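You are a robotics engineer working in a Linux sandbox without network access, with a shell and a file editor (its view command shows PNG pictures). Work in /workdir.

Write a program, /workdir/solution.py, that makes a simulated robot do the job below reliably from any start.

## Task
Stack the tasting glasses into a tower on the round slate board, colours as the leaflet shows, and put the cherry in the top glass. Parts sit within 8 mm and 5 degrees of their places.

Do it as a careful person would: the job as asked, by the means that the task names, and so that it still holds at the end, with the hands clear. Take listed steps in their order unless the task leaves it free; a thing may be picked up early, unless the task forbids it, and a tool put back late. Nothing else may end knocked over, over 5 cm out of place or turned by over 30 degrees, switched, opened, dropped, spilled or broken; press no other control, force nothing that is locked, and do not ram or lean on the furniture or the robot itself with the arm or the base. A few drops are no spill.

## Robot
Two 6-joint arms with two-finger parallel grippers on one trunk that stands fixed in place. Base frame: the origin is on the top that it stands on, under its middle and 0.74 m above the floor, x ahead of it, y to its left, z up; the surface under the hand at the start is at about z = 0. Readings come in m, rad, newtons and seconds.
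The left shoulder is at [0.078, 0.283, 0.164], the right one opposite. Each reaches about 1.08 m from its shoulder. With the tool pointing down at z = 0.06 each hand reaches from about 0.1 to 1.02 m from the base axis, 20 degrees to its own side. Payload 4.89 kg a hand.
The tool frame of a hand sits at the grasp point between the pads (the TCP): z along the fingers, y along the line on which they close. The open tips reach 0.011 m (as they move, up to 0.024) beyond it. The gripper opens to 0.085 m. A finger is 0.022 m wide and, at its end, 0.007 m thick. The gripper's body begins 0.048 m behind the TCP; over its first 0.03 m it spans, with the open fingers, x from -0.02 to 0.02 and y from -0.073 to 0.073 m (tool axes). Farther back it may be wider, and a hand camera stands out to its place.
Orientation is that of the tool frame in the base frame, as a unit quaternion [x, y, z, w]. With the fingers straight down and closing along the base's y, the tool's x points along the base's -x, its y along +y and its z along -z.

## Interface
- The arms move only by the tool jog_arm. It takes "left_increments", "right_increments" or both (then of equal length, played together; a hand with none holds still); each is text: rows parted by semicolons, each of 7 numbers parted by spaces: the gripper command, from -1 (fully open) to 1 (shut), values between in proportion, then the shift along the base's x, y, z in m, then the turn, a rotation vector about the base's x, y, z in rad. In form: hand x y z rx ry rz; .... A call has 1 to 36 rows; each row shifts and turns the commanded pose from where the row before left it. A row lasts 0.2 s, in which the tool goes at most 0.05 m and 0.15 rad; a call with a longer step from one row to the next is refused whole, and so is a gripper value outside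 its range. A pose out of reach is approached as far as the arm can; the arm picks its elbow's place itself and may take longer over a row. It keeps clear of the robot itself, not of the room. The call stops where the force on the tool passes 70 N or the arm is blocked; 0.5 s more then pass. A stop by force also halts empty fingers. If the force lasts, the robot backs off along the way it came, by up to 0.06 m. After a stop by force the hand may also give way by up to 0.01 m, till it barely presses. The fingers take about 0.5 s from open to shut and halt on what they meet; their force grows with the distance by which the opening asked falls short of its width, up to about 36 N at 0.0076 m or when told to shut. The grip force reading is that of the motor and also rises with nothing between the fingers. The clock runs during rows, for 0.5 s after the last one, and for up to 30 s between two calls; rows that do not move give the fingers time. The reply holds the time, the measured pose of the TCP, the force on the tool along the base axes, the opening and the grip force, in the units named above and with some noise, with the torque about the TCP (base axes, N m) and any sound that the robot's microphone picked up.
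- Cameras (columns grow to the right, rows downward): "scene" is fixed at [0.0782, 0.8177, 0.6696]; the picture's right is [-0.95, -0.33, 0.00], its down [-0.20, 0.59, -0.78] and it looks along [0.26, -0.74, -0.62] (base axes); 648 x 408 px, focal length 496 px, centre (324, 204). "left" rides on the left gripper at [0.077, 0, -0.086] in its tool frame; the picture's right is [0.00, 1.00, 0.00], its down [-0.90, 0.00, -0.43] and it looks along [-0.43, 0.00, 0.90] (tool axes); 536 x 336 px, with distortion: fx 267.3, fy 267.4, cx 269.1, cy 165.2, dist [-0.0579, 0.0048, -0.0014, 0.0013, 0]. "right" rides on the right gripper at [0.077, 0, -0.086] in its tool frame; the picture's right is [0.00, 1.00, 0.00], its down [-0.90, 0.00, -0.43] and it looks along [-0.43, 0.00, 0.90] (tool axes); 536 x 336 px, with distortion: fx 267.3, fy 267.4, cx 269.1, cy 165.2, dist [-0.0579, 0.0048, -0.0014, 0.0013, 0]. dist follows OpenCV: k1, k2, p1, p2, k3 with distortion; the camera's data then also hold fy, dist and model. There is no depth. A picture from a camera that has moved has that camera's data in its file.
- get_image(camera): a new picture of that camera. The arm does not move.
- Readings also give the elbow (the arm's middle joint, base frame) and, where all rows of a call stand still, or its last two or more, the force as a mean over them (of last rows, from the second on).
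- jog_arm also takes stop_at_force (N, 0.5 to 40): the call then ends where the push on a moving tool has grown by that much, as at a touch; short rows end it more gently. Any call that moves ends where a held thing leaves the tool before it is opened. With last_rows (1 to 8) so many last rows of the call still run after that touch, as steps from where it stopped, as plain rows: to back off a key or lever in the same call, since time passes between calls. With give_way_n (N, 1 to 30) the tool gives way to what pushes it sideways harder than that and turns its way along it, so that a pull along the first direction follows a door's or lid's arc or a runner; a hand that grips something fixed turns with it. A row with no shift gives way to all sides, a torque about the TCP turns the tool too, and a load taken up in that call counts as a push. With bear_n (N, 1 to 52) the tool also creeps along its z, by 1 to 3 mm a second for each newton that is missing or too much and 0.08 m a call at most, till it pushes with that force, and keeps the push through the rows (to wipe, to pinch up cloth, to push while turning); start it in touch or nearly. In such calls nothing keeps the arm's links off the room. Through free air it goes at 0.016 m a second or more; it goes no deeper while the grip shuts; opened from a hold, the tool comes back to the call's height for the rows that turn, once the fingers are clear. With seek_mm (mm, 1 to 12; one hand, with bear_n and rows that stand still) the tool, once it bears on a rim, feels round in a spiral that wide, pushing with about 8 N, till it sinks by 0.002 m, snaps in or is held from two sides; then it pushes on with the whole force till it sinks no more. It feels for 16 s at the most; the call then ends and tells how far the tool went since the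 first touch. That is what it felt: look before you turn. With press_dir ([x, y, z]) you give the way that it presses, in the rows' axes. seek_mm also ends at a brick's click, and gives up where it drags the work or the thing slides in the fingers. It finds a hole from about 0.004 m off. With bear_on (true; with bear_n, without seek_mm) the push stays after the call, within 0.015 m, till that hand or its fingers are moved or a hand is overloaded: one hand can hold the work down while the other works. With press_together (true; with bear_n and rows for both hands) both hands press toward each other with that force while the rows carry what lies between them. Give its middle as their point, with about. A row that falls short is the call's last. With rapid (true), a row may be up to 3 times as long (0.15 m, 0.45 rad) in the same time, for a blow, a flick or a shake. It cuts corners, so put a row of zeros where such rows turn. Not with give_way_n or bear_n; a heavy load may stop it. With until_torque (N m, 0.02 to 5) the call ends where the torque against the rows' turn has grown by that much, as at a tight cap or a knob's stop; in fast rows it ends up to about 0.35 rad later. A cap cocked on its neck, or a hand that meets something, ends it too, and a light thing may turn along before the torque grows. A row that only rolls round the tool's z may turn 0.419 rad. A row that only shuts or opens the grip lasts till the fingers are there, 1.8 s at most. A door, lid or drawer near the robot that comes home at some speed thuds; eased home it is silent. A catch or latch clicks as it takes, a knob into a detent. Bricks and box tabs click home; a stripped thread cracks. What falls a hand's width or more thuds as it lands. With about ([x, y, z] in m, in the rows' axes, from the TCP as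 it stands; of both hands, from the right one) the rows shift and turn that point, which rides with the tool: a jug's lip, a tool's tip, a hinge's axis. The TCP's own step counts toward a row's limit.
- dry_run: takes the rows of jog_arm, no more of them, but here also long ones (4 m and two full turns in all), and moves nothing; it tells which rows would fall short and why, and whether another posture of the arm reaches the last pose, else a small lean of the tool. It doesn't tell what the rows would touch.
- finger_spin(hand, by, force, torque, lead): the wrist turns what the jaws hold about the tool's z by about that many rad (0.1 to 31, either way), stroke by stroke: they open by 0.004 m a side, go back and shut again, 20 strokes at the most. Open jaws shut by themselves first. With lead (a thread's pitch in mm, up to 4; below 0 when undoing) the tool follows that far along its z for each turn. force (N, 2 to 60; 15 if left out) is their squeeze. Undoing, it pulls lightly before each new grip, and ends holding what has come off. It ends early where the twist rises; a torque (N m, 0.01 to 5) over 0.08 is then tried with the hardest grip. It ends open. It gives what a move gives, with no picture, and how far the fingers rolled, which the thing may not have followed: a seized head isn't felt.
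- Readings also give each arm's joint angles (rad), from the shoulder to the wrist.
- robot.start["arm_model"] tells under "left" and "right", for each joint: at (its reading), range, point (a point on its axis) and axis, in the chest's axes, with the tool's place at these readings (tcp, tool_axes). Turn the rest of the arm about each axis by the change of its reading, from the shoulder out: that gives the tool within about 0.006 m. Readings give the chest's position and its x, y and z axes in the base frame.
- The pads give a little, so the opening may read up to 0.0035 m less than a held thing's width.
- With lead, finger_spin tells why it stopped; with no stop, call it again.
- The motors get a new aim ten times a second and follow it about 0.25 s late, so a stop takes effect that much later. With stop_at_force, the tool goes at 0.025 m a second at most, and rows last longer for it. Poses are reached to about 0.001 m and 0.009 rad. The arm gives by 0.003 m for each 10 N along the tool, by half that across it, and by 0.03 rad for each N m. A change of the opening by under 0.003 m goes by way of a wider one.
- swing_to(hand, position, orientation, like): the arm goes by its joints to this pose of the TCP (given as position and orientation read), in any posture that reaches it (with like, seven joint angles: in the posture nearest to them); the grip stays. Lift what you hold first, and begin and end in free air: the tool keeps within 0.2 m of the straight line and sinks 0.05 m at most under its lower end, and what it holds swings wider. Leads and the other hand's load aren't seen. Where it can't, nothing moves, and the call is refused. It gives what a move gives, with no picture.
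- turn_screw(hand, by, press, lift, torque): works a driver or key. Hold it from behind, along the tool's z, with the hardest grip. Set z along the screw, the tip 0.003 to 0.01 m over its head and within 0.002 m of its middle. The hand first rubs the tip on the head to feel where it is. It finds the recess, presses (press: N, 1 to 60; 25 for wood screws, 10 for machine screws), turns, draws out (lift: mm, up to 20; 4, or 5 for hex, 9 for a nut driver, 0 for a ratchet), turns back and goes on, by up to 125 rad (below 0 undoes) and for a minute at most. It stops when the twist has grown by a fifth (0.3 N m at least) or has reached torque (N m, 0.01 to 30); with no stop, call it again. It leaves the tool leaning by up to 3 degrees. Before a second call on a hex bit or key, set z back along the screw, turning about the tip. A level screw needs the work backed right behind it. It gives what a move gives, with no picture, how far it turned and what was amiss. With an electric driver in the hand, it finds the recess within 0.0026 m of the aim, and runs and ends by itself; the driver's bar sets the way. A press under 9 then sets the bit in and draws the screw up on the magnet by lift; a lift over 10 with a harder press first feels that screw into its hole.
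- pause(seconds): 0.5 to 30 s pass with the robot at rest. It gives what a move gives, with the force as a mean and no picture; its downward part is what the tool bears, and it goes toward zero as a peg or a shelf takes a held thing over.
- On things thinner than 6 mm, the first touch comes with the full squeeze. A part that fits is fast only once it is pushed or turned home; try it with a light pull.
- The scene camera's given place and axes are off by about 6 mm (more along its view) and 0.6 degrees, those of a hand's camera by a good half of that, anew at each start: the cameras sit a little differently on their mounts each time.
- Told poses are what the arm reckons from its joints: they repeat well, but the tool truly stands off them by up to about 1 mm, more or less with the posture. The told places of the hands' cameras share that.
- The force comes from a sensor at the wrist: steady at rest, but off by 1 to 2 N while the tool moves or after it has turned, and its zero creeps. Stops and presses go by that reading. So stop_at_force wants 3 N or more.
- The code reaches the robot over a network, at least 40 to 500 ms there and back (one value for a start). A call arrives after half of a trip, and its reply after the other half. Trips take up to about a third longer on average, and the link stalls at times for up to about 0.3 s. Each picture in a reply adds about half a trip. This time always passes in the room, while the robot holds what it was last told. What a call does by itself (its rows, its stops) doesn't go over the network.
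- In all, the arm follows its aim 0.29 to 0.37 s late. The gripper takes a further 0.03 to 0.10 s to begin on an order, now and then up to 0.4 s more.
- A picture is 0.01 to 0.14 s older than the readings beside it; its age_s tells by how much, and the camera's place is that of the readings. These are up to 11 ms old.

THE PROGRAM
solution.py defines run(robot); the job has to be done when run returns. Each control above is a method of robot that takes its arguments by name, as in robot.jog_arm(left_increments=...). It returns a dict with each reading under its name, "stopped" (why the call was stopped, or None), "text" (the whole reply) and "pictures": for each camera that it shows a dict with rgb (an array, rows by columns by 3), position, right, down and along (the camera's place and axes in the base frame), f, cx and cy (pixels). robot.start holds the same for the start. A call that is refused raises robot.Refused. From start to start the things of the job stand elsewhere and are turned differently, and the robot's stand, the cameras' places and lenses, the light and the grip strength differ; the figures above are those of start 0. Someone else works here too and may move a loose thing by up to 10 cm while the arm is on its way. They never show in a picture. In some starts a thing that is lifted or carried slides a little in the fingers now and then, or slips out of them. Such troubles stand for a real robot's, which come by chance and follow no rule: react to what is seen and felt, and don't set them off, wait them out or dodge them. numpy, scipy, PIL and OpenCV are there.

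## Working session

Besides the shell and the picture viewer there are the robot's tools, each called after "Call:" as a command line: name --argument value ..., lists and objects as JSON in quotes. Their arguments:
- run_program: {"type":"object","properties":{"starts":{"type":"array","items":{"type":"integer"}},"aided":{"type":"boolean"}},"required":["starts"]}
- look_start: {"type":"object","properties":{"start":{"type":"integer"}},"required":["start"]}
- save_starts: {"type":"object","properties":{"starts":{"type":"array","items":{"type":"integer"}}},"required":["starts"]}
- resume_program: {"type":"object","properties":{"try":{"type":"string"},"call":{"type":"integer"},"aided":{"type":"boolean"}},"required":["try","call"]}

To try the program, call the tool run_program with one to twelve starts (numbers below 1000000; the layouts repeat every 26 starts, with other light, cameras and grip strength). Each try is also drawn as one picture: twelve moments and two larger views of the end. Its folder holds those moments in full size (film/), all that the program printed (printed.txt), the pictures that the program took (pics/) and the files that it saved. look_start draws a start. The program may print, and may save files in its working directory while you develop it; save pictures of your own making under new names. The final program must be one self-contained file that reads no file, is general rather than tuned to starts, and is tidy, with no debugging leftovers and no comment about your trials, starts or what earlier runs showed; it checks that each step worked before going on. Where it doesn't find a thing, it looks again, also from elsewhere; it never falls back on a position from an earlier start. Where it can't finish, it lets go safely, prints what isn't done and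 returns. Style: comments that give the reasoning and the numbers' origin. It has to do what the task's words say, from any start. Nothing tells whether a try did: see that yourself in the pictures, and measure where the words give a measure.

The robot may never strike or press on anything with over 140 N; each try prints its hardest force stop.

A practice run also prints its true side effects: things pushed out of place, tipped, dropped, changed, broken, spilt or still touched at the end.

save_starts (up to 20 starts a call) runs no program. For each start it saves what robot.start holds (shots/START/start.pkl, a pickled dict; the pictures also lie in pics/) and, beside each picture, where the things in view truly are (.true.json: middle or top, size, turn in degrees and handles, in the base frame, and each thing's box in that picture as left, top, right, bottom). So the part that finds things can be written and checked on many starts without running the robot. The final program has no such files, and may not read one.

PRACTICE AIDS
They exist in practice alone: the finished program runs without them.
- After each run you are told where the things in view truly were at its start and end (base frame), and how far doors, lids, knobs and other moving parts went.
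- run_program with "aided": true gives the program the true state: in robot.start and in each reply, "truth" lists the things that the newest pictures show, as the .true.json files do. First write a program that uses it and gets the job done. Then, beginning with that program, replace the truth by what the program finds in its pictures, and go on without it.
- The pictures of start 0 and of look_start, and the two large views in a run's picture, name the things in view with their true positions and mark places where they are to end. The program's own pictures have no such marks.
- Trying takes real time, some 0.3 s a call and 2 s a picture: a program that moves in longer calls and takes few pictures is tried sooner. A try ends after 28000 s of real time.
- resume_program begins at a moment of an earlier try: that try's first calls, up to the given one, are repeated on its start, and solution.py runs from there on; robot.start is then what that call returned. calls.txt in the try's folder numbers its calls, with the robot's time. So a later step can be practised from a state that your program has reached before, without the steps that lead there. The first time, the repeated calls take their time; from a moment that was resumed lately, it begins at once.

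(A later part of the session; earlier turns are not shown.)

```bash
cd /workdir && cat src/30_vision.py
```

```text
# ---------------------------------------------------------------------------
# Seeing
#
# All shapes are known, so a thing is found by laying its outline over the
# pictures and moving it until it runs along their edges.
# ---------------------------------------------------------------------------

SURE = 0.5      # true outlines agree with the edges by 0.6 to 0.9, chance ones by under 0.4


def blur(image, sigma):
    return cv2.GaussianBlur(image, (0, 0), sigma)


def sample(image, pixels):
    """The image's values at (..., 2) pixel places; 0 outside it."""
    flat = pixels.reshape(-1, 2).astype(np.float32)
    padded = np.pad(flat, ((0, -len(flat) % 1024), (0, 0))).reshape(-1, 1024, 2)    # remap wants short rows
    values = cv2.remap(image, padded, None, cv2.INTER_LINEAR)
    return values.reshape(-1, *image.shape[2:])[:len(flat)].reshape(pixels.shape[:-1] + image.shape[2:])


def grid(*axes):
    """All combinations of the values, one to a row."""
    return np.stack(np.meshgrid(*axes, indexing="ij"), -1).reshape(-1, len(axes))


def spread(reach, step):
    return np.arange(-np.ceil(reach / step), np.ceil(reach / step) + 1) * step


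def climb(score, start, step, rounds):
    """Refine a guess on ever finer grids around it. Returns the values and their score."""
    best, moves = np.array(start, float), grid(*[[0, -1, 1]] * len(start)) * step
    for _ in range(rounds):
        for _ in range(4):
            scores = score(best + moves)
            best = best + moves[scores.argmax()]
            if scores.argmax() == 0:
                break
        moves = moves / 2
    return best, scores.max()


class View:
    """One picture of a hand camera, with the maps that the fitting reads."""

    def __init__(self, picture, arm, robot_parts):
        self.picture, self.arm, self.robot_parts = picture, arm, robot_parts
        self.pose = arm.pose.copy()
        self.focal = np.array([picture["f"], picture.get("fy", picture["f"])])
        self.centre = np.array([picture["cx"], picture["cy"]])
        self.lens = np.array(picture.get("dist", np.zeros(5)), float)
        self.size = picture["rgb"].shape[:2]
        # Ratios of the colour channels don't change in a shadow. The table is warmer than
        # even a clear glass, by about 0.1 in log(red / blue). The 8 quietens the dark parts.
        red, green, blue = np.log(blur(picture["rgb"].astype(np.float32), 0.8) + 8).transpose(2, 0, 1)
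        self.light = (red + green + blue) / 3
        self.tint = np.dstack([red - blue, green - (red + blue) / 2])
        self.lines = cv2.morphologyEx(self.light, cv2.MORPH_TOPHAT, np.ones((9, 9), np.uint8))
        self.edge_maps = {}
        self.aim()

    def aim(self):
        """Place the camera by the arm's present idea of its mount, and mask the robot."""
        told = np.array([self.picture[key] for key in ("right", "down", "along")]).T
        self.position, self.axes = self.mounted(self.arm.mount)
        coarse = grid(np.arange(0.5, self.size[0], 2), np.arange(0.5, self.size[1], 2))[:, ::-1]
        rays = unit(self.rays(coarse) @ self.axes.T).astype(np.float32)
        offsets = (self.robot_parts.centres - self.position).astype(np.float32)
        tangent = (offsets ** 2).sum(1) - (self.robot_parts.radii + 0.002) ** 2
        shown = (tangent > 0.035 ** 2) & (offsets @ told[:, 2] > 0)     # not the camera's own housing
        hidden = (rays @ offsets[shown].T > np.sqrt(tangent[shown]).astype(np.float32)).any(1)
        self.free = self.enlarged(~hidden)
        ground = self.position + rays * (self.position[2] / np.maximum(-rays[:, 2:], 1e-3))
        self.over_table = self.enlarged((np.abs(ground[:, 0] - 0.3) < 0.38) & (np.abs(ground[:, 1]) < 0.65))
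        self.stain_map = None

    def mounted(self, mount):
        """The camera's place and axes if it sits off its mount by this shift and turn."""
        told = np.array([self.picture[key] for key in ("right", "down", "along")]).T
        return self.picture["position"] + told @ mount[:3], told @ Rotation.from_rotvec(mount[3:]).as_matrix()

    def enlarged(self, coarse):
        image = coarse.reshape((self.size[0] + 1) // 2, -1).astype(np.float32)
        return cv2.resize(image, self.size[::-1])

    def rays(self, pixels):
        """The directions of pixels, in the camera's axes."""
        ideal = cv2.undistortPoints(((pixels - self.centre) / self.focal)[:, None], np.eye(3), self.lens)
        return np.c_[ideal[:, 0], np.ones(len(pixels))]

    def project(self, points):
        local = ((points - self.position) @ self.axes).astype(np.float32)
        depth = np.maximum(local[..., 2], 1e-3)
        # The lens model only holds a little beyond the picture's border.
        x, y = np.clip(local[..., 0] / depth, -1.6, 1.6), np.clip(local[..., 1] / depth, -1.2, 1.2)
        k1, k2, p1, p2, k3 = self.lens.tolist()
        r2 = x * x + y * y
        gain = 1 + r2 * (k1 + r2 * (k2 + r2 * k3)) + 2 * p1 * y + 2 * p2 * x
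        return np.stack([x * gain + p2 * r2, y * gain + p1 * r2], -1) * self.focal + self.centre

    def edges(self, width):
        """Edge directions as doubled angles, smeared over about `width` pixels. A faint edge
        counts as much as a strong one, once it stands out from the grain."""
        if not self.edge_maps:
            channels = np.dstack([self.light, 2.5 * blur(self.tint, 0.8)])
            gx, gy = (cv2.Sobel(channels, cv2.CV_32F, *order) / 8 for order in ((1, 0), (0, 1)))
            power = (gx * gx + gy * gy).sum(2)
            floor = 3 * np.median(power) + 0.01 ** 2
            self.edge_maps[0] = (np.dstack([(gy * gy - gx * gx).sum(2), -2 * (gx * gy).sum(2)])
                                 / (power + floor)[..., None])
        width = int(min(width, 6))
        if width not in self.edge_maps:
            self.edge_maps[width] = blur(self.edge_maps[0], width) * np.float32(np.hypot(1, width / 2))
        return self.edge_maps[width]

    def silhouette(self, solids, grow=0):
        mask = np.zeros(self.size, np.uint8)
        for solid in solids:
            corners = solid.corners()
            corners = corners[(corners - self.position) @ self.axes[:, 2] > 0.01]
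            if len(corners) > 2:
                cv2.fillConvexPoly(mask, cv2.convexHull(self.project(corners).round().astype(np.int32)), 1)
        return cv2.dilate(mask, np.ones((2 * grow + 1,) * 2, np.uint8))

    def window(self, place, table, ignore=None):
        """The part of the picture through which a thing at this place can show."""
        def hides(thing):
            rise = thing.middle[2] - place[2]
            nearer = apart(thing.middle, self.position) < apart(place, self.position)
            return thing is not ignore and thing.kind == "glass" and (rise > 0.045 or (rise > -0.045 and nearer))
        screens = [thing for thing in table.things if hides(thing)]
        if table.leaflet is not None and table.leaflet.distance(np.linspace(place, self.position, 20)).min() < 0.02:
            screens.append(table.leaflet)
        return self.free * (1 - self.silhouette(screens, 2))

    def off_rings(self, board):
        """0 along the rings painted on the slate, which look just like the foot of a clear glass."""
        mask = np.ones(self.size, np.uint8)
        for ring in ring_points(*board.middle[:2], board.turn) if board is not None else []:
            depth = ((ring - self.position) @ self.axes[:, 2]).min()
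            if depth > 0.02:    # the paint is 2 mm wide, and its edges blur over 2 pixels more on each side
                cv2.polylines(mask, [self.project(ring).round().astype(np.int32)], True, 0,
                              int(4 + 0.002 * self.focal[0] / depth))
        return mask

    def stains(self, table):
        """0 where the picture shows bare table or slate, up to 1 where it shows something else."""
        if self.stain_map is None:
            tint = blur(self.tint, 1.2)
            slate = self.silhouette([table.board], 2)
            bare = self.free * self.over_table * (1 - slate) * (1 - self.silhouette([table.leaflet], 4)) > 0.9
            self.table_tint = np.median(tint[bare] if bare.any() else tint.reshape(-1, 2), axis=0)
            # The lamps differ in colour, so the table's tint drifts slowly across the picture.
            local = self.table_tint
            for limit in (0.09, 0.04):
                weight = (bare & (np.linalg.norm(tint - local, axis=2) < limit)).astype(np.float32)[..., None]
                small = cv2.resize(np.dstack([(tint - self.table_tint) * weight, weight]), None,
                                   fx=0.25, fy=0.25, interpolation=cv2.INTER_AREA)
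                smooth = cv2.resize(blur(small, 2.5 / self.position[2]), self.size[::-1])
                local = self.table_tint + smooth[..., :2] / (smooth[..., 2:] + 1e-3)
            self.stain_map = np.clip((np.linalg.norm(tint - local, axis=2) - 0.025) / 0.03, 0, 1)
            # On the dark slate things show as brighter or tinted; the thin rings are left out.
            self.stain_map[slate > 0] = 0
            slate = cv2.erode(slate, np.ones((13, 13), np.uint8)) > 0
            grey = (slate & (self.free > 0.9) & (self.silhouette(table.things) == 0)
                    & (np.linalg.norm(tint - self.table_tint, axis=2) < 0.45))
            if grey.sum() > 500:
                light = self.light - self.lines
                dark = grey & (light <= np.percentile(light[grey], 70))
                odd = np.maximum((light - np.median(light[dark])) / 0.45,
                                 np.linalg.norm(tint - np.median(tint[dark], axis=0), axis=2) / 0.2)
                self.stain_map[slate] = np.clip(2 * odd - 1.5, 0, 1)[slate]
        return self.stain_map

    def agreement(self, points, steps, window, tolerance=0.0):
        """How well short strokes (..., stroke, 3) lie on edges, give or take `tolerance` metres.
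        Returns the sum of the agreement and the share in sight, both per length of all strokes."""
        pixels = self.project(points)
        stroke = self.project(points + 0.1 * steps) - pixels
        length = np.linalg.norm(stroke, axis=-1) + 1e-9
        x, y = stroke[..., 0] / length, stroke[..., 1] / length
        distance = np.linalg.norm(points.reshape(-1, 3)[::7].mean(0) - self.position)
        edge = sample(self.edges(tolerance * self.focal[0] / distance), pixels)
        weight = sample(window, pixels) * length / length.sum(-1, keepdims=True)
        return (weight * (edge[..., 0] * (x * x - y * y) + edge[..., 1] * 2 * x * y)).sum(-1), weight.sum(-1)


def outline(kind, middles, axes, eye):
    """The visible edges of a round thing as strokes (places and steps), for many guesses at once."""
    foot, top, height = SHAPES[kind]
    sight = eye - middles + 1e-7
    if kind == "cherry":        # a ball shows as a disc that faces the eye
        axes, foot, top, height = unit(sight + [1e-5, 0, 0]), 0.0, 0.97 * top, 1e-6
    along = (sight * axes).sum(1, keepdims=True)
    near = sight - along * axes
    across = np.linalg.norm(near, axis=1, keepdims=True)
    near = (near / across)[:, None]
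    side = np.cross(axes[:, None], near)
    # The wall faces the eye up to this angle on either side of its nearest line.
    limit = np.arccos(np.clip(((foot + top) / 2 + (top - foot) * along / height) / across, -1, 1))[..., None]
    angle = np.linspace(-np.pi, np.pi, 36, endpoint=False)[:, None] + np.pi / 36
    radial = near * np.cos(angle) + side * np.sin(angle)
    around = (side * np.cos(angle) - near * np.sin(angle)) * 2 * np.pi / 36
    middles, axes, along = middles[:, None], axes[:, None], along[..., None]
    points, steps = [], []
    for radius, end in ((top, 1), (foot, -1)):
        points.append(middles + end * axes * height / 2 + radius * radial)
        steps.append(radius * around * ((end * along > height / 2) | (np.abs(angle) < limit)))
    if kind == "glass" and np.linalg.norm(sight.mean(0)) < 0.22:
        # From this near the rim shows as two edges on the side toward the eye.
        points.append(middles + axes * height / 2 + (top - WALL) * radial)
        steps.append(top * around * ((along > height / 2) & (np.abs(angle) < 1.2)))
    for sign in (-1, 1):
        radial = near * np.cos(limit) + sign * side * np.sin(limit)
        slant = axes * height + radial * (top - foot)
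        points.append(middles + radial * (foot + top) / 2 + slant * np.linspace(-0.45, 0.45, 10)[:, None])
        steps.append(np.repeat(slant / 10 * (np.sin(limit) > 1e-3), 10, axis=1))
    return np.concatenate(points, 1), np.concatenate(steps, 1)


class Evidence:
    """What some pictures say about a thing near one place."""

    def __init__(self, views, place, table, ignore=None):
        self.table, self.sources = table, []
        probes = place + grid(*[[-0.02, 0, 0.02]] * 3)
        for view in views:
            if sample(view.free, view.project(probes)).mean() > 0.15:
                self.sources.append((view, view.window(place, table, ignore) * view.off_rings(table.board)))

    def match(self, kind, middles, axes, tolerance=0.0):
        """For each guess, the mean agreement of its outline with the edges (-1 to 1),
        and how many whole outlines' worth of it is in sight."""
        total, seen = np.zeros((2, len(middles)))
        for view, window in self.sources:
            agreement, share = view.agreement(*outline(kind, middles, axes, view.position), window, tolerance)
            total, seen = total + agreement, seen + share
        return total / (seen + 0.15), seen      # a sliver of an outline proves little

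    def fit(self, kind, posed, guesses, step, stiffness=0.0):
        """The thing that fits best. `posed` turns rows of free values into middles and axes;
        `stiffness` is the score that a value has to earn for each unit that it leaves zero."""
        def score(values, tolerance=0.0):
            return self.match(kind, *posed(values), tolerance)[0] - (np.abs(values) * stiffness).sum(1)
        coarse, results = score(guesses, 0.6 * step[0]), []
        for _ in range(3):      # the three best separate guesses
            guess = guesses[coarse.argmax()]
            coarse[(np.abs(guesses - guess) < 1.5 * np.array(step)).all(1)] = -1
            results.append(climb(score, guess, np.array(step) / 2, 3))
        values, _ = max(results, key=lambda result: result[1])
        middles, axes = posed(values[None])
        thing = Thing(kind, middles[0], axes[0])
        (thing.score,), (thing.seen,) = self.match(kind, middles, axes)
        return thing

    def standing(self, kind, place, reach, upright=True, z=None):
        """A thing that stands on one end within `reach` of a place."""
        def posed(values):
            height = self.table.ground(values) + SHAPES[kind][2] / 2 if z is None else np.full(len(values), z)
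            return np.c_[values, height], np.tile(UP if upright else -UP, (len(values), 1))
        step = 0.004 if reach > 0.015 else 0.002
        return self.fit(kind, posed, place[:2] + grid(*[spread(reach, step)] * 2), [step, step])

    def lying(self, place, reach):
        """A glass on its side."""
        def posed(values):
            return (np.c_[values[:, :2], self.table.ground(values) + LYING_HEIGHT],
                    level(values[:, 2]) * np.cos(TAPER) + UP * np.sin(TAPER))
        guesses = np.r_[place[:2], 0] + grid(spread(reach, 0.006), spread(reach, 0.006), np.arange(18) * np.pi / 9)
        return self.fit("glass", posed, guesses, [0.006, 0.006, np.pi / 9])

    def held(self, pose, load):
        """The glass in the fingers, which may have slid down or swung between the pads."""
        tool = tool_axes(pose)
        middle, axis, ahead = pose[:3] + tool @ load.middle, tool @ load.axis, level(pose[3])

        def posed(values):
            axes = Rotation.from_rotvec(values[:, 3:] * tool[:, 1]).apply(axis)
            rims = middle + axis * GLASS_HEIGHT / 2 + values[:, :3] @ [ahead, tool[:, 1], UP]
            return rims - axes * GLASS_HEIGHT / 2, axes
        guesses = grid(spread(0.006, 0.002), [-0.001, 0.001], np.arange(-0.034, 0.013, 0.002), spread(0.14, 0.07))
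        return self.fit("glass", posed, guesses, [0.002, 0.002, 0.002, 0.07], stiffness=[5, 0, 1, 0.5])

    def describe(self, thing):
        """Give the thing its colour, and its contrast: how much more stained it is inside than around."""
        stains, tints = {0.4: [], 0.75: [], 1.35: []}, [np.zeros((1, 2))]
        for view, window in self.sources:
            centre = view.project(thing.middle)
            hull = cv2.convexHull(view.project(thing.corners()).astype(np.float32))[:, 0]
            for scale, found in stains.items():
                pixels = centre + (hull - centre) * scale * (0.85 if thing.kind == "cherry" else 1)
                pixels = pixels[sample(window, pixels) > 0.9]
                if len(pixels):
                    found += list(sample(view.stains(self.table), pixels))
                    if scale < 1:
                        tints.append(sample(view.tint, pixels) - view.table_tint)
        thing.fill = np.mean(stains[0.4] + stains[0.75] or [0])
        thing.contrast = thing.fill - np.mean(stains[1.35] or [1])
        thing.tints = np.vstack(tints)
        thing.colour = COLOURS[np.argmax(colour_shares(thing.tints) * [1, 0.45, 1, 1])]
        return thing


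def colour_shares(tints):
    """Which share of the tints, taken against a neutral ground, has each of the COLOURS.
    Coloured glass lies well beyond these limits, clear glass under a blue lamp within them."""
    warm, green = tints.T
    is_green, is_red = green > 0.2, (green < -0.25) & (warm > 0)
    is_blue = (warm < -0.65) & ~is_green
    return np.mean([is_blue, ~(is_blue | is_green | is_red), is_green, is_red], axis=1)


def ring_points(x, y, turn, radius=RING_RADIUS):
    """Points on the six rings of a board: (ring, point, 3)."""
    return Board(x, y, turn).rings()[:, None] + radius * level(np.arange(32) * np.pi / 16)


def fit_board(views, near, reach, table):
    """The board whose rings lie best on thin bright lines, and how well they do (0 to 1)."""
    windows = [view.window(np.r_[near[:2], -1.0], table) for view in views]

    def score(values, width):
        points = np.array([ring_points(*row)[:, ::2].reshape(-1, 3) for row in values])
        total, seen = 0, 8
        for view, window, lines in zip(views, windows, maps[width]):
            pixels = view.project(points)
            weight = sample(window, pixels)
            total, seen = total + (weight * sample(lines, pixels)).sum(1), seen + weight.sum(1)
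        return total / seen
    maps = {width: [blur(np.minimum(view.lines / 0.6, 1), width) for view in views] for width in (1, 2.5)}
    guesses = np.r_[near[:2], 0] + grid(spread(reach, 0.004), spread(reach, 0.004), np.arange(30) * np.pi / 45)
    guess = guesses[score(guesses, 2.5).argmax()]
    values, quality = climb(lambda v: score(v, 1), guess, [0.002, 0.002, 0.03], 4)
    return Board(*values), quality


def plan_view(views, maps, windows, z, cell):
    """Maps laid on the level z and averaged. Returns the cells' places, the mean, and the count of views."""
    xs, ys = np.arange(*TABLE_X, cell), np.arange(*TABLE_Y, cell)
    places = grid(xs, ys, [z]).reshape(len(xs), len(ys), 3)
    total, count = np.zeros((2, len(xs), len(ys)), np.float32)
    for view, image, window in zip(views, maps, windows):
        pixels = view.project(places)
        weight = sample(window, pixels)
        total, count = total + weight * sample(image, pixels), count + weight
    return places, total / np.maximum(count, 1e-3), count


def find_board(views, table):
    """The slate is the one large patch that is dark from every side."""
    darks = [(view.light - view.lines < np.percentile(view.light, 75) - 0.6).astype(np.float32) for view in views]
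    places, dark, count = plan_view(views, darks, [view.free for view in views], BOARD_TOP, 0.005)
    radius = np.hypot(*np.mgrid[-28:29, -28:29]) * 0.005
    disc, collar = radius < BOARD_RADIUS, (radius > BOARD_RADIUS) & (radius < 0.14)
    response = cv2.filter2D(np.where(count > 0.5, dark - 0.5, 0), -1, disc / disc.sum() - collar / collar.sum())
    board, quality = fit_board(views, places.reshape(-1, 3)[response.argmax()], 0.012, table)
    return board if quality > 0.3 else None


def calibrate(views, board, table):
    """Find how the hand cameras truly sit, from pictures of the rings taken from several sides.
    Returns the board's exact place, or None if the pictures don't agree on one."""
    sightings = []
    for view in views:
        seen, quality = fit_board([view], board.middle, 0.016, table)
        if quality < 0.3:
            return None
        # Across each ring, the middle of the bright line is found to a fraction of a pixel.
        cuts = view.project(np.array([ring_points(*seen.middle[:2], seen.turn, RING_RADIUS + offset)
                                      for offset in spread(0.0035, 0.00025)]))
        bright = np.exp(sample(view.light, cuts))
        weight = np.maximum(bright - (bright.max(0) + bright.min(0)) / 2, 1e-6)[..., None]
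        good = (sample(view.free, cuts).min(0) > 0.99) & (bright.max(0) > 1.5 * np.maximum(bright[0], bright[-1]))
        ring = apart(seen.rings()[:, None], board.rings()).argmin(1)[np.nonzero(good)[0]]
        if len(ring) < 40:
            return None
        sightings.append((view, view.rays(((weight * cuts).sum(0) / weight.sum(0))[good]), ring))
    arms = list(dict.fromkeys(view.arm for view in views))

    def misses(values):
        rings, mounts, result = Board(*values[:3]).rings(), values[3:].reshape(-1, 6), []
        for view, rays, ring in sightings:
            position, axes = view.mounted(mounts[arms.index(view.arm)])
            rays = rays @ axes.T
            result.append(apart(position + rays * (BOARD_TOP - position[2]) / rays[:, 2:], rings[ring]) - RING_RADIUS)
        # The mounts are good to some 3 mm and 0.3 degrees; that settles what the pictures leave open.
        return np.concatenate(result + [(mounts * np.repeat([0.3, 0.15], 3)).ravel()])
    start = np.r_[board.middle[:2], board.turn, np.zeros(6 * len(arms))]
    solved = least_squares(misses, start, loss="soft_l1", f_scale=0.001, x_scale=0.01)
    if np.percentile(np.abs(solved.fun), 90) > 0.001:
        return None
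    for arm, mount in zip(arms, solved.x[3:].reshape(-1, 6)):
        arm.mount = mount
    return Board(*solved.x[:3])


def find_leaflet(views):
    """Fit the sheet's border and the frame of its eight panels. It faces the robot from the far side."""
    page, run = Leaflet(0, 0, 0), np.linspace(0.04, 0.96, 12)
    across = [page.point(run, 0 * run + down) for down in (0, 1, 1)]    # the lower edge shows best
    downward = [page.point(0 * run + side, run) for side in (0, 1)]
    points = np.vstack(across + downward)
    steps = 0.03 * np.repeat([page.right] * len(across) + [page.rise] * len(downward), len(run), axis=0)
    inward = unit(np.cross(steps, np.cross(page.right, page.rise)))
    inward *= np.sign(((page.point(0.5, 0.5) - points) * inward).sum(1))[:, None]
    # Paper is colder than the table and brighter than the wall.
    papers = []
    for view in views:
        bright = (view.light > np.percentile(view.light, 50)) & (view.free * view.over_table > 0.9)
        warm = blur(view.tint[..., 0], 1.5)
        cold = np.percentile(warm[bright] if bright.any() else warm, 65) - warm
        papers.append((np.clip((cold - 0.04) / 0.04, 0, 1)
                       * (view.light > np.percentile(view.light, 75) - 0.4)).astype(np.float32))

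    def score(values, band, with_edges):
        turn = Rotation.from_rotvec(values[:, 2:] * UP).as_matrix().transpose(0, 2, 1)
        placed = points @ turn + (values * [1, 1, 0])[:, None]
        total, seen = 0, 0.5
        for view, paper in zip(views, papers):
            inside, outside = (view.project(placed + sign * band * inward @ turn) for sign in (1, -1))
            weight = sample(view.free, inside) * sample(view.free, outside)
            total = total + (weight * (sample(paper, inside) - sample(paper, outside))).mean(1)
            seen = seen + weight.mean(1)
            if with_edges:
                total = total + view.agreement(placed, steps @ turn, view.free, 0.002)[0]
        return total / seen
    guesses = grid(np.arange(0.35, 0.62, 0.02), spread(0.5, 0.025), spread(0.4, 0.1))
    guesses = guesses[np.argsort(-score(guesses, 0.015, False))[:5]]
    guesses = [climb(lambda v: score(v, 0.008, False), guess, [0.01, 0.01, 0.04], 2)[0] for guess in guesses]
    values, quality = max((climb(lambda v: score(v, 0.004, True), guess, [0.003, 0.003, 0.012], 2)
                           for guess in guesses), key=lambda result: result[1])
    leaflet = Leaflet(*values)
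    leaflet.score = quality
    return leaflet if quality > 0.4 else None


def read_colours(view, leaflet):
    """The colours of steps 2 to 5, from the small glass in the top right corner of each panel.
    None if they can't be told."""
    patch = grid(spread(0.012, 0.002), spread(0.025, 0.005))
    paper = view.project(leaflet.point(*grid(np.linspace(0.1, 0.9, 20), np.linspace(0.1, 0.9, 20)).T))
    paper = paper[sample(view.free, paper) > 0.9]
    shares = []
    for corner in STEP_ICONS:
        pixels = view.project(leaflet.point(*(corner + patch).T))
        if sample(view.free, pixels).mean() < 0.7:
            return None
        tints = sample(view.tint, pixels) - np.median(sample(view.tint, paper), axis=0)
        shares.append(colour_shares(tints) * [1, 0.45, 1, 1])
    colours = [COLOURS[i] for i in np.argmax(shares, axis=1)]
    return colours if len(set(colours)) == len(colours) else None


def find_sides(views, table):
    """The table's right and left edge: where the bare top ends."""
    windows = [view.free * (1 - view.silhouette([table.leaflet], 3)) for view in views]
    places, stain, count = plan_view(views, [view.stains(table) for view in views], windows, 0.0, 0.005)
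    share = ((count > 0.5) & (stain < 0.4)).sum(0) / np.maximum((count > 0.5).sum(0), 1)
    strips, _ = ndimage.label(ndimage.binary_closing(share > 0.35, iterations=2))
    ys = places[0, strips == np.bincount(strips)[1:].argmax() + 1, 1] if strips.any() else TABLE_Y
    return ys[0], ys[-1]


def identify(views, place, table):
    """What lies or stands at a place, or None."""
    evidence, options = Evidence(views, place, table), []
    for fit in (lambda: evidence.standing("glass", place, 0.024),
                lambda: evidence.standing("cherry", place, 0.02),
                lambda: evidence.standing("dish", place, 0.032),
                lambda: evidence.standing("glass", place, 0.024, upright=False),
                lambda: evidence.lying(place, 0.018)):
        thing = evidence.describe(fit())
        wrong_colour = thing.colour != {"cherry": "red", "dish": "clear"}.get(thing.kind, thing.colour)
        thing.merit = thing.score + 0.3 * thing.contrast    # true things come to 0.85 and more
        if not wrong_colour and thing.fill > 0.6 and thing.contrast > 0.3 and thing.merit > 0.72:
            options.append(thing)
            if thing.merit > 0.92 and thing.seen > 0.9:
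                break       # beyond doubt
    return max(options, key=lambda thing: thing.merit, default=None)


def find_things(views, table, near=None, reach=0.0):
    """Add to the table whatever the pictures show that isn't known yet, anywhere or near one place."""
    found, tried = [], []
    for _ in range(30):
        windows = [view.free * (1 - view.silhouette([table.leaflet, *table.things], 3)) for view in views]
        places, stain, count = plan_view(views, [view.stains(table) for view in views], windows, 0.02, 0.004)
        solid = np.float32((count > 0.5) & (stain > 0.7))     # a stain that is there from every side
        response = blur(solid, 2.0) * table.holds(places, 0.02) * (1 + 0.05 * np.minimum(count, 3))
        response[table.leaflet.distance(places) < 0] = 0
        if near is not None:
            response[apart(places, near) > reach] = 0
        for place in tried:
            response[apart(places, place) < 0.03] = 0
        if response.max() < 0.25:
            break
        patches, _ = ndimage.label(response > 0.9 * response.max())
        peak = places.reshape(-1, 3)[response.argmax()]
        tried.append(places[(patches == patches.flat[response.argmax()]) & (apart(places, peak) < 0.04)].mean(0))
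        thing = identify(views, tried[-1], table)
        if thing is not None and all(known.distance(thing.middle) > 0.008 or known.kind == "dish" != thing.kind
                                     for known in table.things):
            table.things.append(thing)
            found.append(thing)
    return found
```

```bash
cd /workdir && cat src/40_plan.py src/45_look.py
```

```text
# ---------------------------------------------------------------------------
# Finding ways
# ---------------------------------------------------------------------------

YAWS = np.arange(24) * np.pi / 12
TRAVEL_HEIGHT = 0.13    # of the TCP: a held glass then clears the standing ones by 2 cm
PARK_HEIGHT = 0.38      # well above the leaflet, the tallest thing on the table


class Mover(Body):
    """Moves the arms between the known things without touching any."""

    def __init__(self, robot, table):
        super().__init__(robot)
        self.table = table

    def surroundings(self, arm, ignore=None):
        """What is in this arm's way however the other one stands."""
        return [self.fixtures, self.other(arm).column] + [s for s in self.table.solids() if s is not ignore]

    def obstacles(self, arm, ignore=None):
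        return self.surroundings(arm, ignore) + [self.other(arm).body()]

    def hazard(self, waypoints):
        """How bad a fall along this way would be: worse from higher up, and near other things."""
        points = trace(waypoints * [1, 1, 1, 0, 0], 0.02)[:, :3]
        weight = 12 * (points[:, 2] - TRAVEL_HEIGHT)
        for thing in self.table.things:
            weight += 2 * np.clip(1 - apart(points, thing.middle) / 0.1, 0, 1)
        return 0.02 * weight.sum()

    def route(self, arm, goal):
        """Waypoints of the best free way to the goal: up, across (perhaps round one corner), down."""
        start, goal = arm.unwound(arm.pose), arm.unwound(goal)
        corners = [(start[:2] + goal[:2]) / 2, start[:2], goal[:2]]
        corners += list(goal[:2] + 0.13 * level(YAWS[::3])[:, :2])
        corners += [arm.base[:2] + reach * level(arm.side * angle)[:2]
                    for reach in (0.27, 0.42) for angle in (-1.2, -0.8, -0.4, 0.0, 0.4)]
        ways = [] if arm.load else [(0.0, np.array([start, goal]))]
        lowest = min(start[2], goal[2])
        for height in [lowest] + [h for h in (0.16, 0.21, 0.27, 0.34, 0.42) if h > lowest + 0.01]:
            first, second = max(start[2], height), max(goal[2], height)
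            for corner in corners:
                before, after = apart(start, corner), apart(corner, goal)
                # The hand turns evenly along the way, or else on only one of the two legs.
                for extra, share in ((0, before / max(before + after, 1e-9)), (0.15, 0), (0.15, 1)):
                    via = np.r_[corner, 0, start[3:] + share * (goal[3:] - start[3:])]
                    way = np.array([start, at_height(start, first), at_height(via, first),
                                    at_height(via, second), at_height(goal, second), goal])
                    if not extra:
                        cost = np.linalg.norm(np.diff(way[:, :3], axis=0), axis=1).sum()
                        cost += self.hazard(way) if arm.load else 0
                    ways.append((cost + extra, way))
        obstacles = self.obstacles(arm)
        here, there = arm.room([start, goal], obstacles, arm.width, arm.load)
        if there < -0.002:
            return None
        refusals = 0
        for spare, (_, way) in itertools.product((0.005, 0.0), sorted(ways, key=lambda w: w[0])):
            poses = trace(way, 0.015)
            # Away from its ends a way keeps 5 mm more if it can; out of a tight spot it may not get tighter.
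            need = np.minimum(np.minimum(here - 0.001 + 0.1 * apart(poses, start),
                                         there - 0.001 + 0.1 * apart(poses, goal)), spare + 0.001 * refusals)
            if all((arm.room(poses[part], obstacles, arm.width, arm.load) >= need[part]).all()
                   for part in (slice(None, None, 6), slice(None))):
                way = straightened(way)[1:]
                if self.accepts(arm, way):
                    return way
                refusals += 1
                if refusals == 6:
                    break
        return None

    def go(self, arm, goal):
        """Go to a pose. False, with nothing moved, if there is no free way."""
        way = self.route(arm, goal)
        if way is not None:
            self.go_along(arm, way, CAREFUL if arm.load else BRISK)
        return way is not None

    def go_along(self, arm, waypoints, step, **options):
        stopped = self.follow(arm, waypoints, step, **options)
        self.feel_load(arm)
        if stopped:
            raise Trouble(f"the {arm.name} arm was stopped: {stopped}")
        if np.linalg.norm(arm.pose[:3] - waypoints[-1][:3]) > 0.005:
            raise Trouble(f"the {arm.name} arm fell short of its goal")

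    @staticmethod
    def feel_load(arm):
        """Fingers that have lost their load close to the opening that was asked."""
        if arm.load is not None and arm.width < arm.asked + 0.002:
            kind, arm.load = arm.load.kind, None
            raise Trouble(f"the {kind} is not in the {arm.name} hand")

    def rests(self, arm):
        """Poses in which an arm is out of the way, turned more or less to its own side."""
        poses = []
        for reach in (0.42, 0.3):
            for angle in (0.6, 0.25, 1.0, 1.4, 1.8, -0.1):
                heading = arm.side * angle
                point = arm.base + reach * level(heading) + arm.offset * level(heading - arm.side * np.pi / 2)
                poses.append(at_height(pose_at(point, heading), PARK_HEIGHT))
        return poses

    def rests_for(self, arm, poses):
        """The rests of the other arm that leave this one room at all these poses, the best first."""
        other = self.other(arm)
        rests = sorted(self.rests(other), key=lambda rest: apart(rest, other.pose) > 0.01)
        rests = [rest for rest in rests if other.room(rest, self.surroundings(other), FULLY_OPEN)[0] > 0.012]
        rests.append(other.pose)
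        rooms = [min(arm.room(poses, [other.body(rest)], FULLY_OPEN, alone=False).min(), 0.018) for rest in rests]
        return [rests[i] for i in np.argsort(np.negative(rooms), kind="stable") if rooms[i] > 0]

    def make_way(self, arm, poses):
        """Send the other arm out of the way of these poses; if this one blocks that, it steps aside first."""
        other = self.other(arm)
        for rest in self.rests_for(arm, poses):
            if np.linalg.norm(other.pose[:3] - rest[:3]) < 0.01 or self.go(other, rest):
                return True
            asides = self.rests_for(other, [rest, other.pose])[:2]
            if any(self.go(arm, aside) for aside in asides) and self.go(other, rest):
                return True
        return False


def straightened(way):
    """The way without waypoints that repeat or lie on a straight leg."""
    kept = [way[0]]
    for point, following in zip(way[1:-1], way[2:]):
        detour = (np.linalg.norm(point - kept[-1]) + np.linalg.norm(following - point)
                  - np.linalg.norm(following - kept[-1]))
        if detour > 1e-5:
            kept.append(point)
    return np.array(kept + [way[-1]])


# ---------------------------------------------------------------------------
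# Choosing where to look from
# ---------------------------------------------------------------------------

def viewpoints(aims, distance, yaws, tilts):
    """Poses that put an aim a little above the picture's middle, clear of the fingers."""
    poses = np.array([pose_at(*choice) for choice in itertools.product(aims, yaws, tilts)])
    slant = poses[:, 4:] + CAMERA_PITCH - 0.12
    sight = level(poses[:, 3]) * np.sin(slant) - UP * np.cos(slant)
    return shifted(poses, -distance * sight - tool_axes(poses) @ CAMERA_IN_TOOL)


class Eyes:
    """Takes pictures with the hand cameras."""

    def __init__(self, mover):
        self.mover, self.table = mover, mover.table

    def snap(self, arm):
        picture = self.mover.robot.get_image(camera=arm.name)["pictures"][arm.name]
        return View(picture, arm, sum((each.body() + each.column for each in self.mover.arms), MAST))

    def sees(self, arm, poses, points):
        """The camera's place for each pose, and which of the points it would show."""
        other, axes = self.mover.other(arm), tool_axes(poses + [0, 0, 0, 0, CAMERA_PITCH])
        cameras = poses[:, :3] + tool_axes(poses) @ CAMERA_IN_TOOL
        fixed = MAST + arm.column + other.column + other.body(self.mover.rests(other)[0])
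        _, upper, fore, _ = arm.posture(poses)
        own, shown = upper + fore, []
        for camera, turn, centres in zip(cameras, axes, own.centres):
            rays = unit(points - camera)
            up, right, depth = (rays @ turn).T
            # Within the picture, and above or between the fingers.
            framed = (np.abs(right) < 0.9 * depth) & (np.abs(up) < 0.52 * depth)
            framed &= (up > -0.08 * depth) | (np.abs(right) < 0.25 * depth)
            offsets = np.vstack([centres, fixed.centres]) - camera
            tangent = np.sqrt(np.abs((offsets ** 2).sum(1) - (np.r_[own.radii, fixed.radii] + 0.01) ** 2))
            nearer = tangent < np.linalg.norm(points - camera, axis=1)[:, None]
            shown.append(framed & ~((rays @ offsets.T > tangent) & nearer).any(1))
        return cameras, np.array(shown)

    def stations(self, poses, points, arms):
        """The (arm, pose, camera's place, points shown) that are free to go to."""
        stations = []
        for arm in arms or self.mover.arms:
            free = poses[arm.room(poses, self.mover.surroundings(arm), FULLY_OPEN) > 0.01]
            free = free[free[:, 2] > TRAVEL_HEIGHT - 0.015]
            if len(free):
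                stations += [(arm, *rest) for rest in zip(arm.unwound(free), *self.sees(arm, free, points))]
        return stations

    def visit(self, arm, pose):
        """A picture from that pose, or None if the arm can't get there."""
        arm.asked = FULLY_OPEN
        try:
            return self.snap(arm) if self.mover.make_way(arm, [pose]) and self.mover.go(arm, pose) else None
        except Trouble:
            return None

    def look_at(self, points, distance, yaws, tilts, arms=None):
        """One picture that shows most of the points, in a list; empty if there is no such place."""
        points = np.atleast_2d(points)

        def cost(station):
            arm, pose, _, shown = station
            return apart(pose, arm.pose) + 0.02 * abs(pose[3] - arm.unwound(arm.pose)[3]) - 5 * shown.mean()
        stations = self.stations(viewpoints([points.mean(0)], distance, yaws, tilts), points, arms)
        for arm, pose, _, shown in sorted(stations, key=cost)[:4]:
            view = self.visit(arm, pose) if shown.mean() > 0.6 else None
            if view is not None:
                return [view]
        return []

    def circle(self, points, distances, tilts, variant=0, arms=None):
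        """Pictures of the points from all round, one for each distance."""
        sectors = np.roll(YAWS, 10 + 3 * variant).reshape(len(distances), -1)
        return [view for distance, sector in zip(distances, sectors)
                for view in self.look_at(points, distance, sector[:-3], tilts, arms)]

    def survey(self, variant=0, near=None, reach=0.0):
        """Pictures that show each spot of the table twice, or those near one place.
        Each variant looks from other places."""
        spots = grid(np.arange(*TABLE_X, 0.04), np.arange(-0.72, 0.73, 0.04), [0.03])
        spots = spots[self.table.holds(spots, 0.03)]
        if self.table.leaflet is not None:
            spots = spots[self.table.leaflet.distance(spots) > 0.01]
        if near is None:
            # From this far the hand stays above the leaflet, wherever that stands.
            aims, distance, most = grid([0.1, 0.27, 0.45], spread(0.54, 0.18), [0]), 0.47, 14
            worth = np.where(np.abs(spots[:, 0] - 0.3) < 0.31, 1.0, 0.3)
        else:
            aims, distance, most = near * [1, 1, 0] + grid([-0.06, 0.06], [-0.06, 0.06], [0]), 0.36, 4
            spots = spots[apart(spots, near) < reach]
            worth = 3 - 2.5 * apart(spots, near) / reach
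        poses = viewpoints(aims, distance + 0.03 * (variant % 2), YAWS[variant % 3::3], [-0.3])
        stations = [s for s in self.stations(poses, spots, None) if near is not None or s[0].side * s[1][1] > -0.2]
        chosen, count = [], np.zeros(len(spots))
        while stations and len(chosen) < most:
            wanted = worth * np.select([count == 0, count == 1], [1.0, 0.4])
            gains = [wanted @ shown - 2 * apart(pose, arm.base) - 0.5 * abs(pose[3]) for arm, pose, _, shown in stations]
            best = stations[np.argmax(gains)]
            if wanted @ best[3] < 2.5 and len(chosen) >= 2:
                break
            chosen.append(best)
            count += best[3]
            stations = [s for s in stations if apart(s[2], best[2]) > 0.09]
        first = min(self.mover.arms, key=lambda arm: arm.pose[2])
        chosen.sort(key=lambda s: (s[0] is not first, s[1][3]))
        views = [self.visit(arm, pose) for arm, pose, _, _ in chosen]
        return [view for view in views if view is not None]
```

```bash
cd /workdir && cat src/50_hand.py
```

```text
# ---------------------------------------------------------------------------
# Taking a thing and putting it down
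# ---------------------------------------------------------------------------

# Finger openings: on the way down, gripping (8 mm short of a glass gives the full
# squeeze, 5 mm short of the cherry a milder one), and letting go.
OPENINGS = {"glass": (0.08, 0.04, 0.064), "cherry": (0.045, 0.016, 0.036)}
RIM_ON_PAD = 0.013      # the rim is gripped this far behind the TCP, near the top of the pads


def in_hand(thing, pose):
    tool = tool_axes(pose)
    return Thing(thing.kind, (thing.middle - pose[:3]) @ tool, thing.axis @ tool, thing.colour)


def lowest_tcp(tilt, opening):
    """The height of the TCP over a surface that the finger tips clear by 2.5 mm."""
    return 0.0025 + tip_reach(opening) * np.cos(tilt) + 0.011 * np.abs(np.sin(tilt))


def grasp_pose(thing, yaw, tilt):
    fingers = tool_axes(pose_at(thing.middle, yaw, tilt))[:, 2]
    if thing.kind == "cherry":
        back = (lowest_tcp(tilt, 2 * CHERRY_RADIUS) - CHERRY_HEIGHT / 2) / np.cos(tilt)
        return pose_at(thing.middle - back * fingers, yaw, tilt)
    if thing.axis[2] > 0.9:
        return pose_at(thing.middle + UP * GLASS_HEIGHT / 2 + RIM_ON_PAD * fingers, yaw, tilt)
    # A glass that is to be turned over is held near its middle, so that it doesn't swing.
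    return pose_at(thing.middle + 0.006 * thing.axis * [1, 1, 0] - 0.004 * fingers, yaw, tilt)


def above(pose, lift=0.04):
    return at_height(pose, max(TRAVEL_HEIGHT, pose[2] + lift))


class Hands:
    """Moves one thing at a time. A target is a Thing as it is to end up; a lying one may point any way."""

    def __init__(self, mover, eyes):
        self.mover, self.eyes, self.table = mover, eyes, mover.table
        self.failed = []    # (arm, grasp) that came to nothing; others are preferred afterwards

    def shaft_room(self, arm, poses, opening, ignore):
        """The least room on the way straight down to each pose."""
        obstacles, tops = self.mover.surroundings(arm, ignore), np.array([above(pose) for pose in poses])
        return np.min([arm.room(poses + share * (tops - poses), obstacles, opening) for share in (0, 0.3, 1)], axis=0)

    def put_poses(self, arm, load, target, ignore=None):
        """The free poses in which the load is at the target, and their costs."""
        if load.kind == "cherry":
            # The fingers can't open inside a glass, so the target is where the cherry would lie
            # on a lid: they stop just over the rim, and it drops in from there.
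            poses = np.array([grasp_pose(target, yaw, tilt) for yaw in YAWS for tilt in (0, -0.25, 0.25)])
        else:
            held = np.arctan2(-load.axis[2], -load.axis[0])     # the axis's elevation at tilt 0
            wanted = [np.pi / 2] if target.axis[2] > 0.9 else [TAPER, np.pi - TAPER]
            poses = np.array([pose_at(target.middle, yaw, wrap(rise - held)) for yaw in YAWS for rise in wanted])
            poses = shifted(poses, -tool_axes(poses) @ load.middle)
        poses = poses[np.abs(poses[:, 4]) < 1.25]
        if not len(poses):
            return poses, np.zeros(0)
        room = self.shaft_room(arm, poses, OPENINGS[load.kind][2], ignore)
        cost = 0.4 * np.abs(poses[:, 4]) - 50 * np.minimum(room, 0.012)
        return arm.unwound(poses)[room > 0], cost[room > 0]

    def plans(self, thing, target):
        """All (cost, arm, grasp, put), best first: upright, roomy, near and with little turning."""
        lying = thing.kind == "glass" and abs(thing.axis[2]) < 0.9
        yaws = bearing(thing.axis) + np.array([0, np.pi]) if lying else YAWS
        plans = []
        for arm, tilt in itertools.product(self.mover.arms, spread(1.05, 0.15) if thing.axis[2] < 0.9
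                                           else spread(0.75, 0.25)):
            grasps = arm.unwound([grasp_pose(thing, yaw, tilt) for yaw in yaws])
            rooms = self.shaft_room(arm, grasps, OPENINGS[thing.kind][0], thing)
            puts = None
            for grasp, room in zip(grasps[rooms > 0], rooms[rooms > 0]):
                if puts is None or lying:
                    puts, costs = self.put_poses(arm, in_hand(thing, grasp), target, thing)
                if len(puts):
                    totals = costs + 0.04 * np.abs(puts[:, 3] - grasp[3])
                    cost = (totals.min() + 0.4 * abs(tilt) - 50 * min(room, 0.012) + apart(grasp, arm.base)
                            + 0.03 * abs(grasp[3] - arm.unwound(arm.pose)[3]))
                    cost += sum(0.5 for who, pose in self.failed
                                if who is arm and apart(pose, grasp) < 0.03 and abs(pose[3] - grasp[3]) < 0.7)
                    plans.append((cost, arm, grasp, puts[totals.argmin()]))
        return sorted(plans, key=lambda plan: plan[0])

    def reach(self, thing, targets):
        """Bring a hand over the thing, so that it can go on to one of the targets.
        Returns the arm, the grasp, the pose for putting down and the target, or None."""
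        mover = self.mover
        for target in targets:
            refused = []
            for _, arm, grasp, put in self.plans(thing, target):
                if len(refused) > 12:
                    break
                if any(who is arm and np.abs(pose[3:] - grasp[3:]) @ [1, 3] < 0.6 for who, pose in refused):
                    continue
                refused.append((arm, grasp))
                if not mover.make_way(arm, [grasp, above(grasp), put, above(put)]):
                    continue
                arm.asked = OPENINGS[thing.kind][0]
                for pose in (put, grasp):
                    way = mover.route(arm, above(pose))
                    if way is None or not mover.accepts(arm, [*way, pose]):
                        break
                else:
                    mover.go_along(arm, way, BRISK)
                    return arm, grasp, put, target
        return None

    def refit(self, view, thing, reach):
        """Update a thing's place from a close picture. Returns how far it was off."""
        evidence = Evidence([view], thing.middle, self.table, thing)
        if abs(thing.axis[2]) < 0.9:
            seen = evidence.lying(thing.middle, reach)
        else:
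            seen = evidence.standing(thing.kind, thing.middle, reach, thing.axis[2] > 0, thing.middle[2])
        if seen.score < SURE or seen.axis @ thing.axis < 0.9:
            raise Trouble(f"the {thing.colour} {thing.kind} is not where it was")
        off = apart(seen.middle, thing.middle)
        thing.middle, thing.axis = seen.middle, seen.axis
        return off

    def take(self, arm, thing, grasp):
        """From above the thing: look, go down, look again, grip and lift."""
        mover, (wide, tight, _) = self.mover, OPENINGS[thing.kind]
        self.failed.append((arm, grasp))
        view, pointing = self.eyes.snap(arm), bearing(thing.axis)
        self.refit(view, thing, 0.01)
        yaw = grasp[3] + (wrap(bearing(thing.axis) - pointing) if abs(thing.axis[2]) < 0.9 else 0)
        grasp = grasp_pose(thing, yaw, grasp[4])
        if (find_things([view], self.table, thing.middle, 0.12)
                and self.shaft_room(arm, grasp[None], wide, thing)[0] < 0):
            raise Trouble("something now stands in the hand's way")
        mover.go_along(arm, [at_height(grasp, arm.pose[2] - 0.015), grasp], FEELING, stop_at_force=6)
        if self.refit(self.eyes.snap(arm), thing, 0.008) > 0.002:
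            grasp = grasp_pose(thing, yaw, grasp[4])
            mover.go_along(arm, [grasp], FEELING, stop_at_force=6)
        mover.set_fingers(arm, tight, 2)
        arm.load = arm.gripped = in_hand(thing, arm.pose)
        arm.load.middle[1] = 0      # the fingers centre it
        self.table.things.remove(thing)
        mover.feel_load(arm)
        if arm.width > 2 * SHAPES[thing.kind][1] + 0.004:
            arm.load = None
            raise Trouble(f"the fingers met something wider than a {thing.kind}")
        self.failed.pop()
        mover.go_along(arm, [above(grasp)], LIFTING)

    def see_load(self, arm):
        """Look how the glass sits in the fingers now. Returns the picture and the glass in the base frame."""
        view, backdrop = self.eyes.snap(arm), Table()
        backdrop.board = self.table.board
        glass = Evidence([view], arm.pose[:3] - 0.02 * UP, backdrop).held(arm.pose, arm.gripped)
        if glass.score < 0.35:
            # A clear glass can be hard to make out; the fingers tell whether it is still there.
            self.mover.go_along(arm, [arm.pose], SLOW)
            tool = tool_axes(arm.pose)
            return view, Thing("glass", arm.pose[:3] + tool @ arm.load.middle, tool @ arm.load.axis)
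        glass.colour = arm.load.colour
        arm.load = in_hand(glass, arm.pose)
        arm.load.middle[1] = 0
        return view, glass

    def corrected(self, arm, put, target):
        """The pose for putting down, for the way the glass sits in the fingers now."""
        put = put.copy()
        if target.axis[2] > 0.9:
            lean = wrap(np.pi / 2 - np.arctan2(-arm.load.axis[2], -arm.load.axis[0]) - put[4])
            put[4] += lean if abs(lean) > 0.03 else 0       # less is within the fit's noise
        put[:3] = target.middle - tool_axes(put) @ arm.load.middle
        return put

    def find_footing(self, arm, put, target):
        """Lower a glass until it stands. A picture tells little of how far it has slid toward
        the finger tips, so the whole range is felt through."""
        mover, earlier = self.mover, np.inf
        for _ in range(4):
            put = self.corrected(arm, put, target)
            unslid = (target.middle - tool_axes(put) @ arm.gripped.middle)[2]
            top = max(put[2], unslid + LONGEST_SLIDE) + 0.006
            mover.go_along(arm, [at_height(put, max(arm.pose[2], top)), at_height(put, top)], SLOW)
            # At 5 mm/s the arm's lag adds under 2 mm, some 5 N, to the touch.
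            stopped = mover.follow(arm, [at_height(put, min(put[2], unslid) - 0.008)], CREEP, stop_at_force=3)
            mover.feel_load(arm)
            if not stopped:
                # In a slick grip a glass that stands slides up between the pads unfelt; a picture tells.
                if target.middle[2] < GLASS_HEIGHT or self.see_load(arm)[1].middle[2] > target.middle[2] - 0.004:
                    return
                break
            if "blocked" not in stopped:
                # A touch counts where one was expected, or where one was felt before.
                if np.abs(arm.pose[2] - [put[2], unslid, earlier]).min() < 0.004:
                    return
                earlier = arm.pose[2]
            mover.go_along(arm, [at_height(arm.pose, top)], SLOW)
            self.see_load(arm)
        mover.go_along(arm, [at_height(arm.pose, above(put)[2])], SLOW)
        raise Trouble("the glass finds no footing where it should")

    def set_down(self, arm, put, target):
        """From above the target: lower the load, let go and draw back."""
        mover = self.mover
        if arm.load.kind == "cherry":
            mover.go_along(arm, [put], FEELING, stop_at_force=4)
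        else:
            self.find_footing(arm, put, target)
        placed = Thing(arm.load.kind, target.middle, target.axis, arm.load.colour)
        if abs(target.axis[2]) < 0.9:
            placed.axis = tool_axes(arm.pose) @ arm.load.axis
        arm.load = None
        mover.set_fingers(arm, OPENINGS[placed.kind][2], 2)
        self.table.things.append(placed)
        mover.go_along(arm, [above(arm.pose, 0.075)], LIFTING)
        return placed

    def free_spots(self, thing, near, axis=UP):
        """A few targets on the bare table, roomy and near a place."""
        height = SHAPES[thing.kind][2] / 2 if axis[2] > 0.9 else LYING_HEIGHT
        spots = grid(np.arange(0.12, 0.6, 0.02), np.arange(-0.6, 0.61, 0.02), [height])
        solids = [s for s in self.table.solids() if s is not thing] + [MAST]
        room = np.min([solid.distance(spots) for solid in solids]
                      + [apart(spots, arm.base) - 0.22 for arm in self.mover.arms], axis=0)
        cost = np.where((room > 0.045) & self.table.holds(spots, 0.12),
                        apart(spots, near) - 4 * np.minimum(room, 0.08), np.inf)
        targets = []
        while len(targets) < 4 and cost.min() < np.inf:
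            targets.append(Thing(thing.kind, spots[cost.argmin()], axis))
            cost[apart(spots, targets[-1].middle) < 0.1] = np.inf
        return targets

    def put_aside(self, arm):
        """Set whatever the hand holds down on a free spot."""
        for target in self.free_spots(arm.load, arm.pose):
            puts, costs = self.put_poses(arm, arm.load, target)
            if len(puts):
                put = puts[np.argmin(costs + 0.04 * np.abs(puts[:, 3] - arm.unwound(arm.pose)[3]))]
                if self.mover.go(arm, above(put)):
                    return self.set_down(arm, put, target)
        raise Trouble("no place to set the load down")
```

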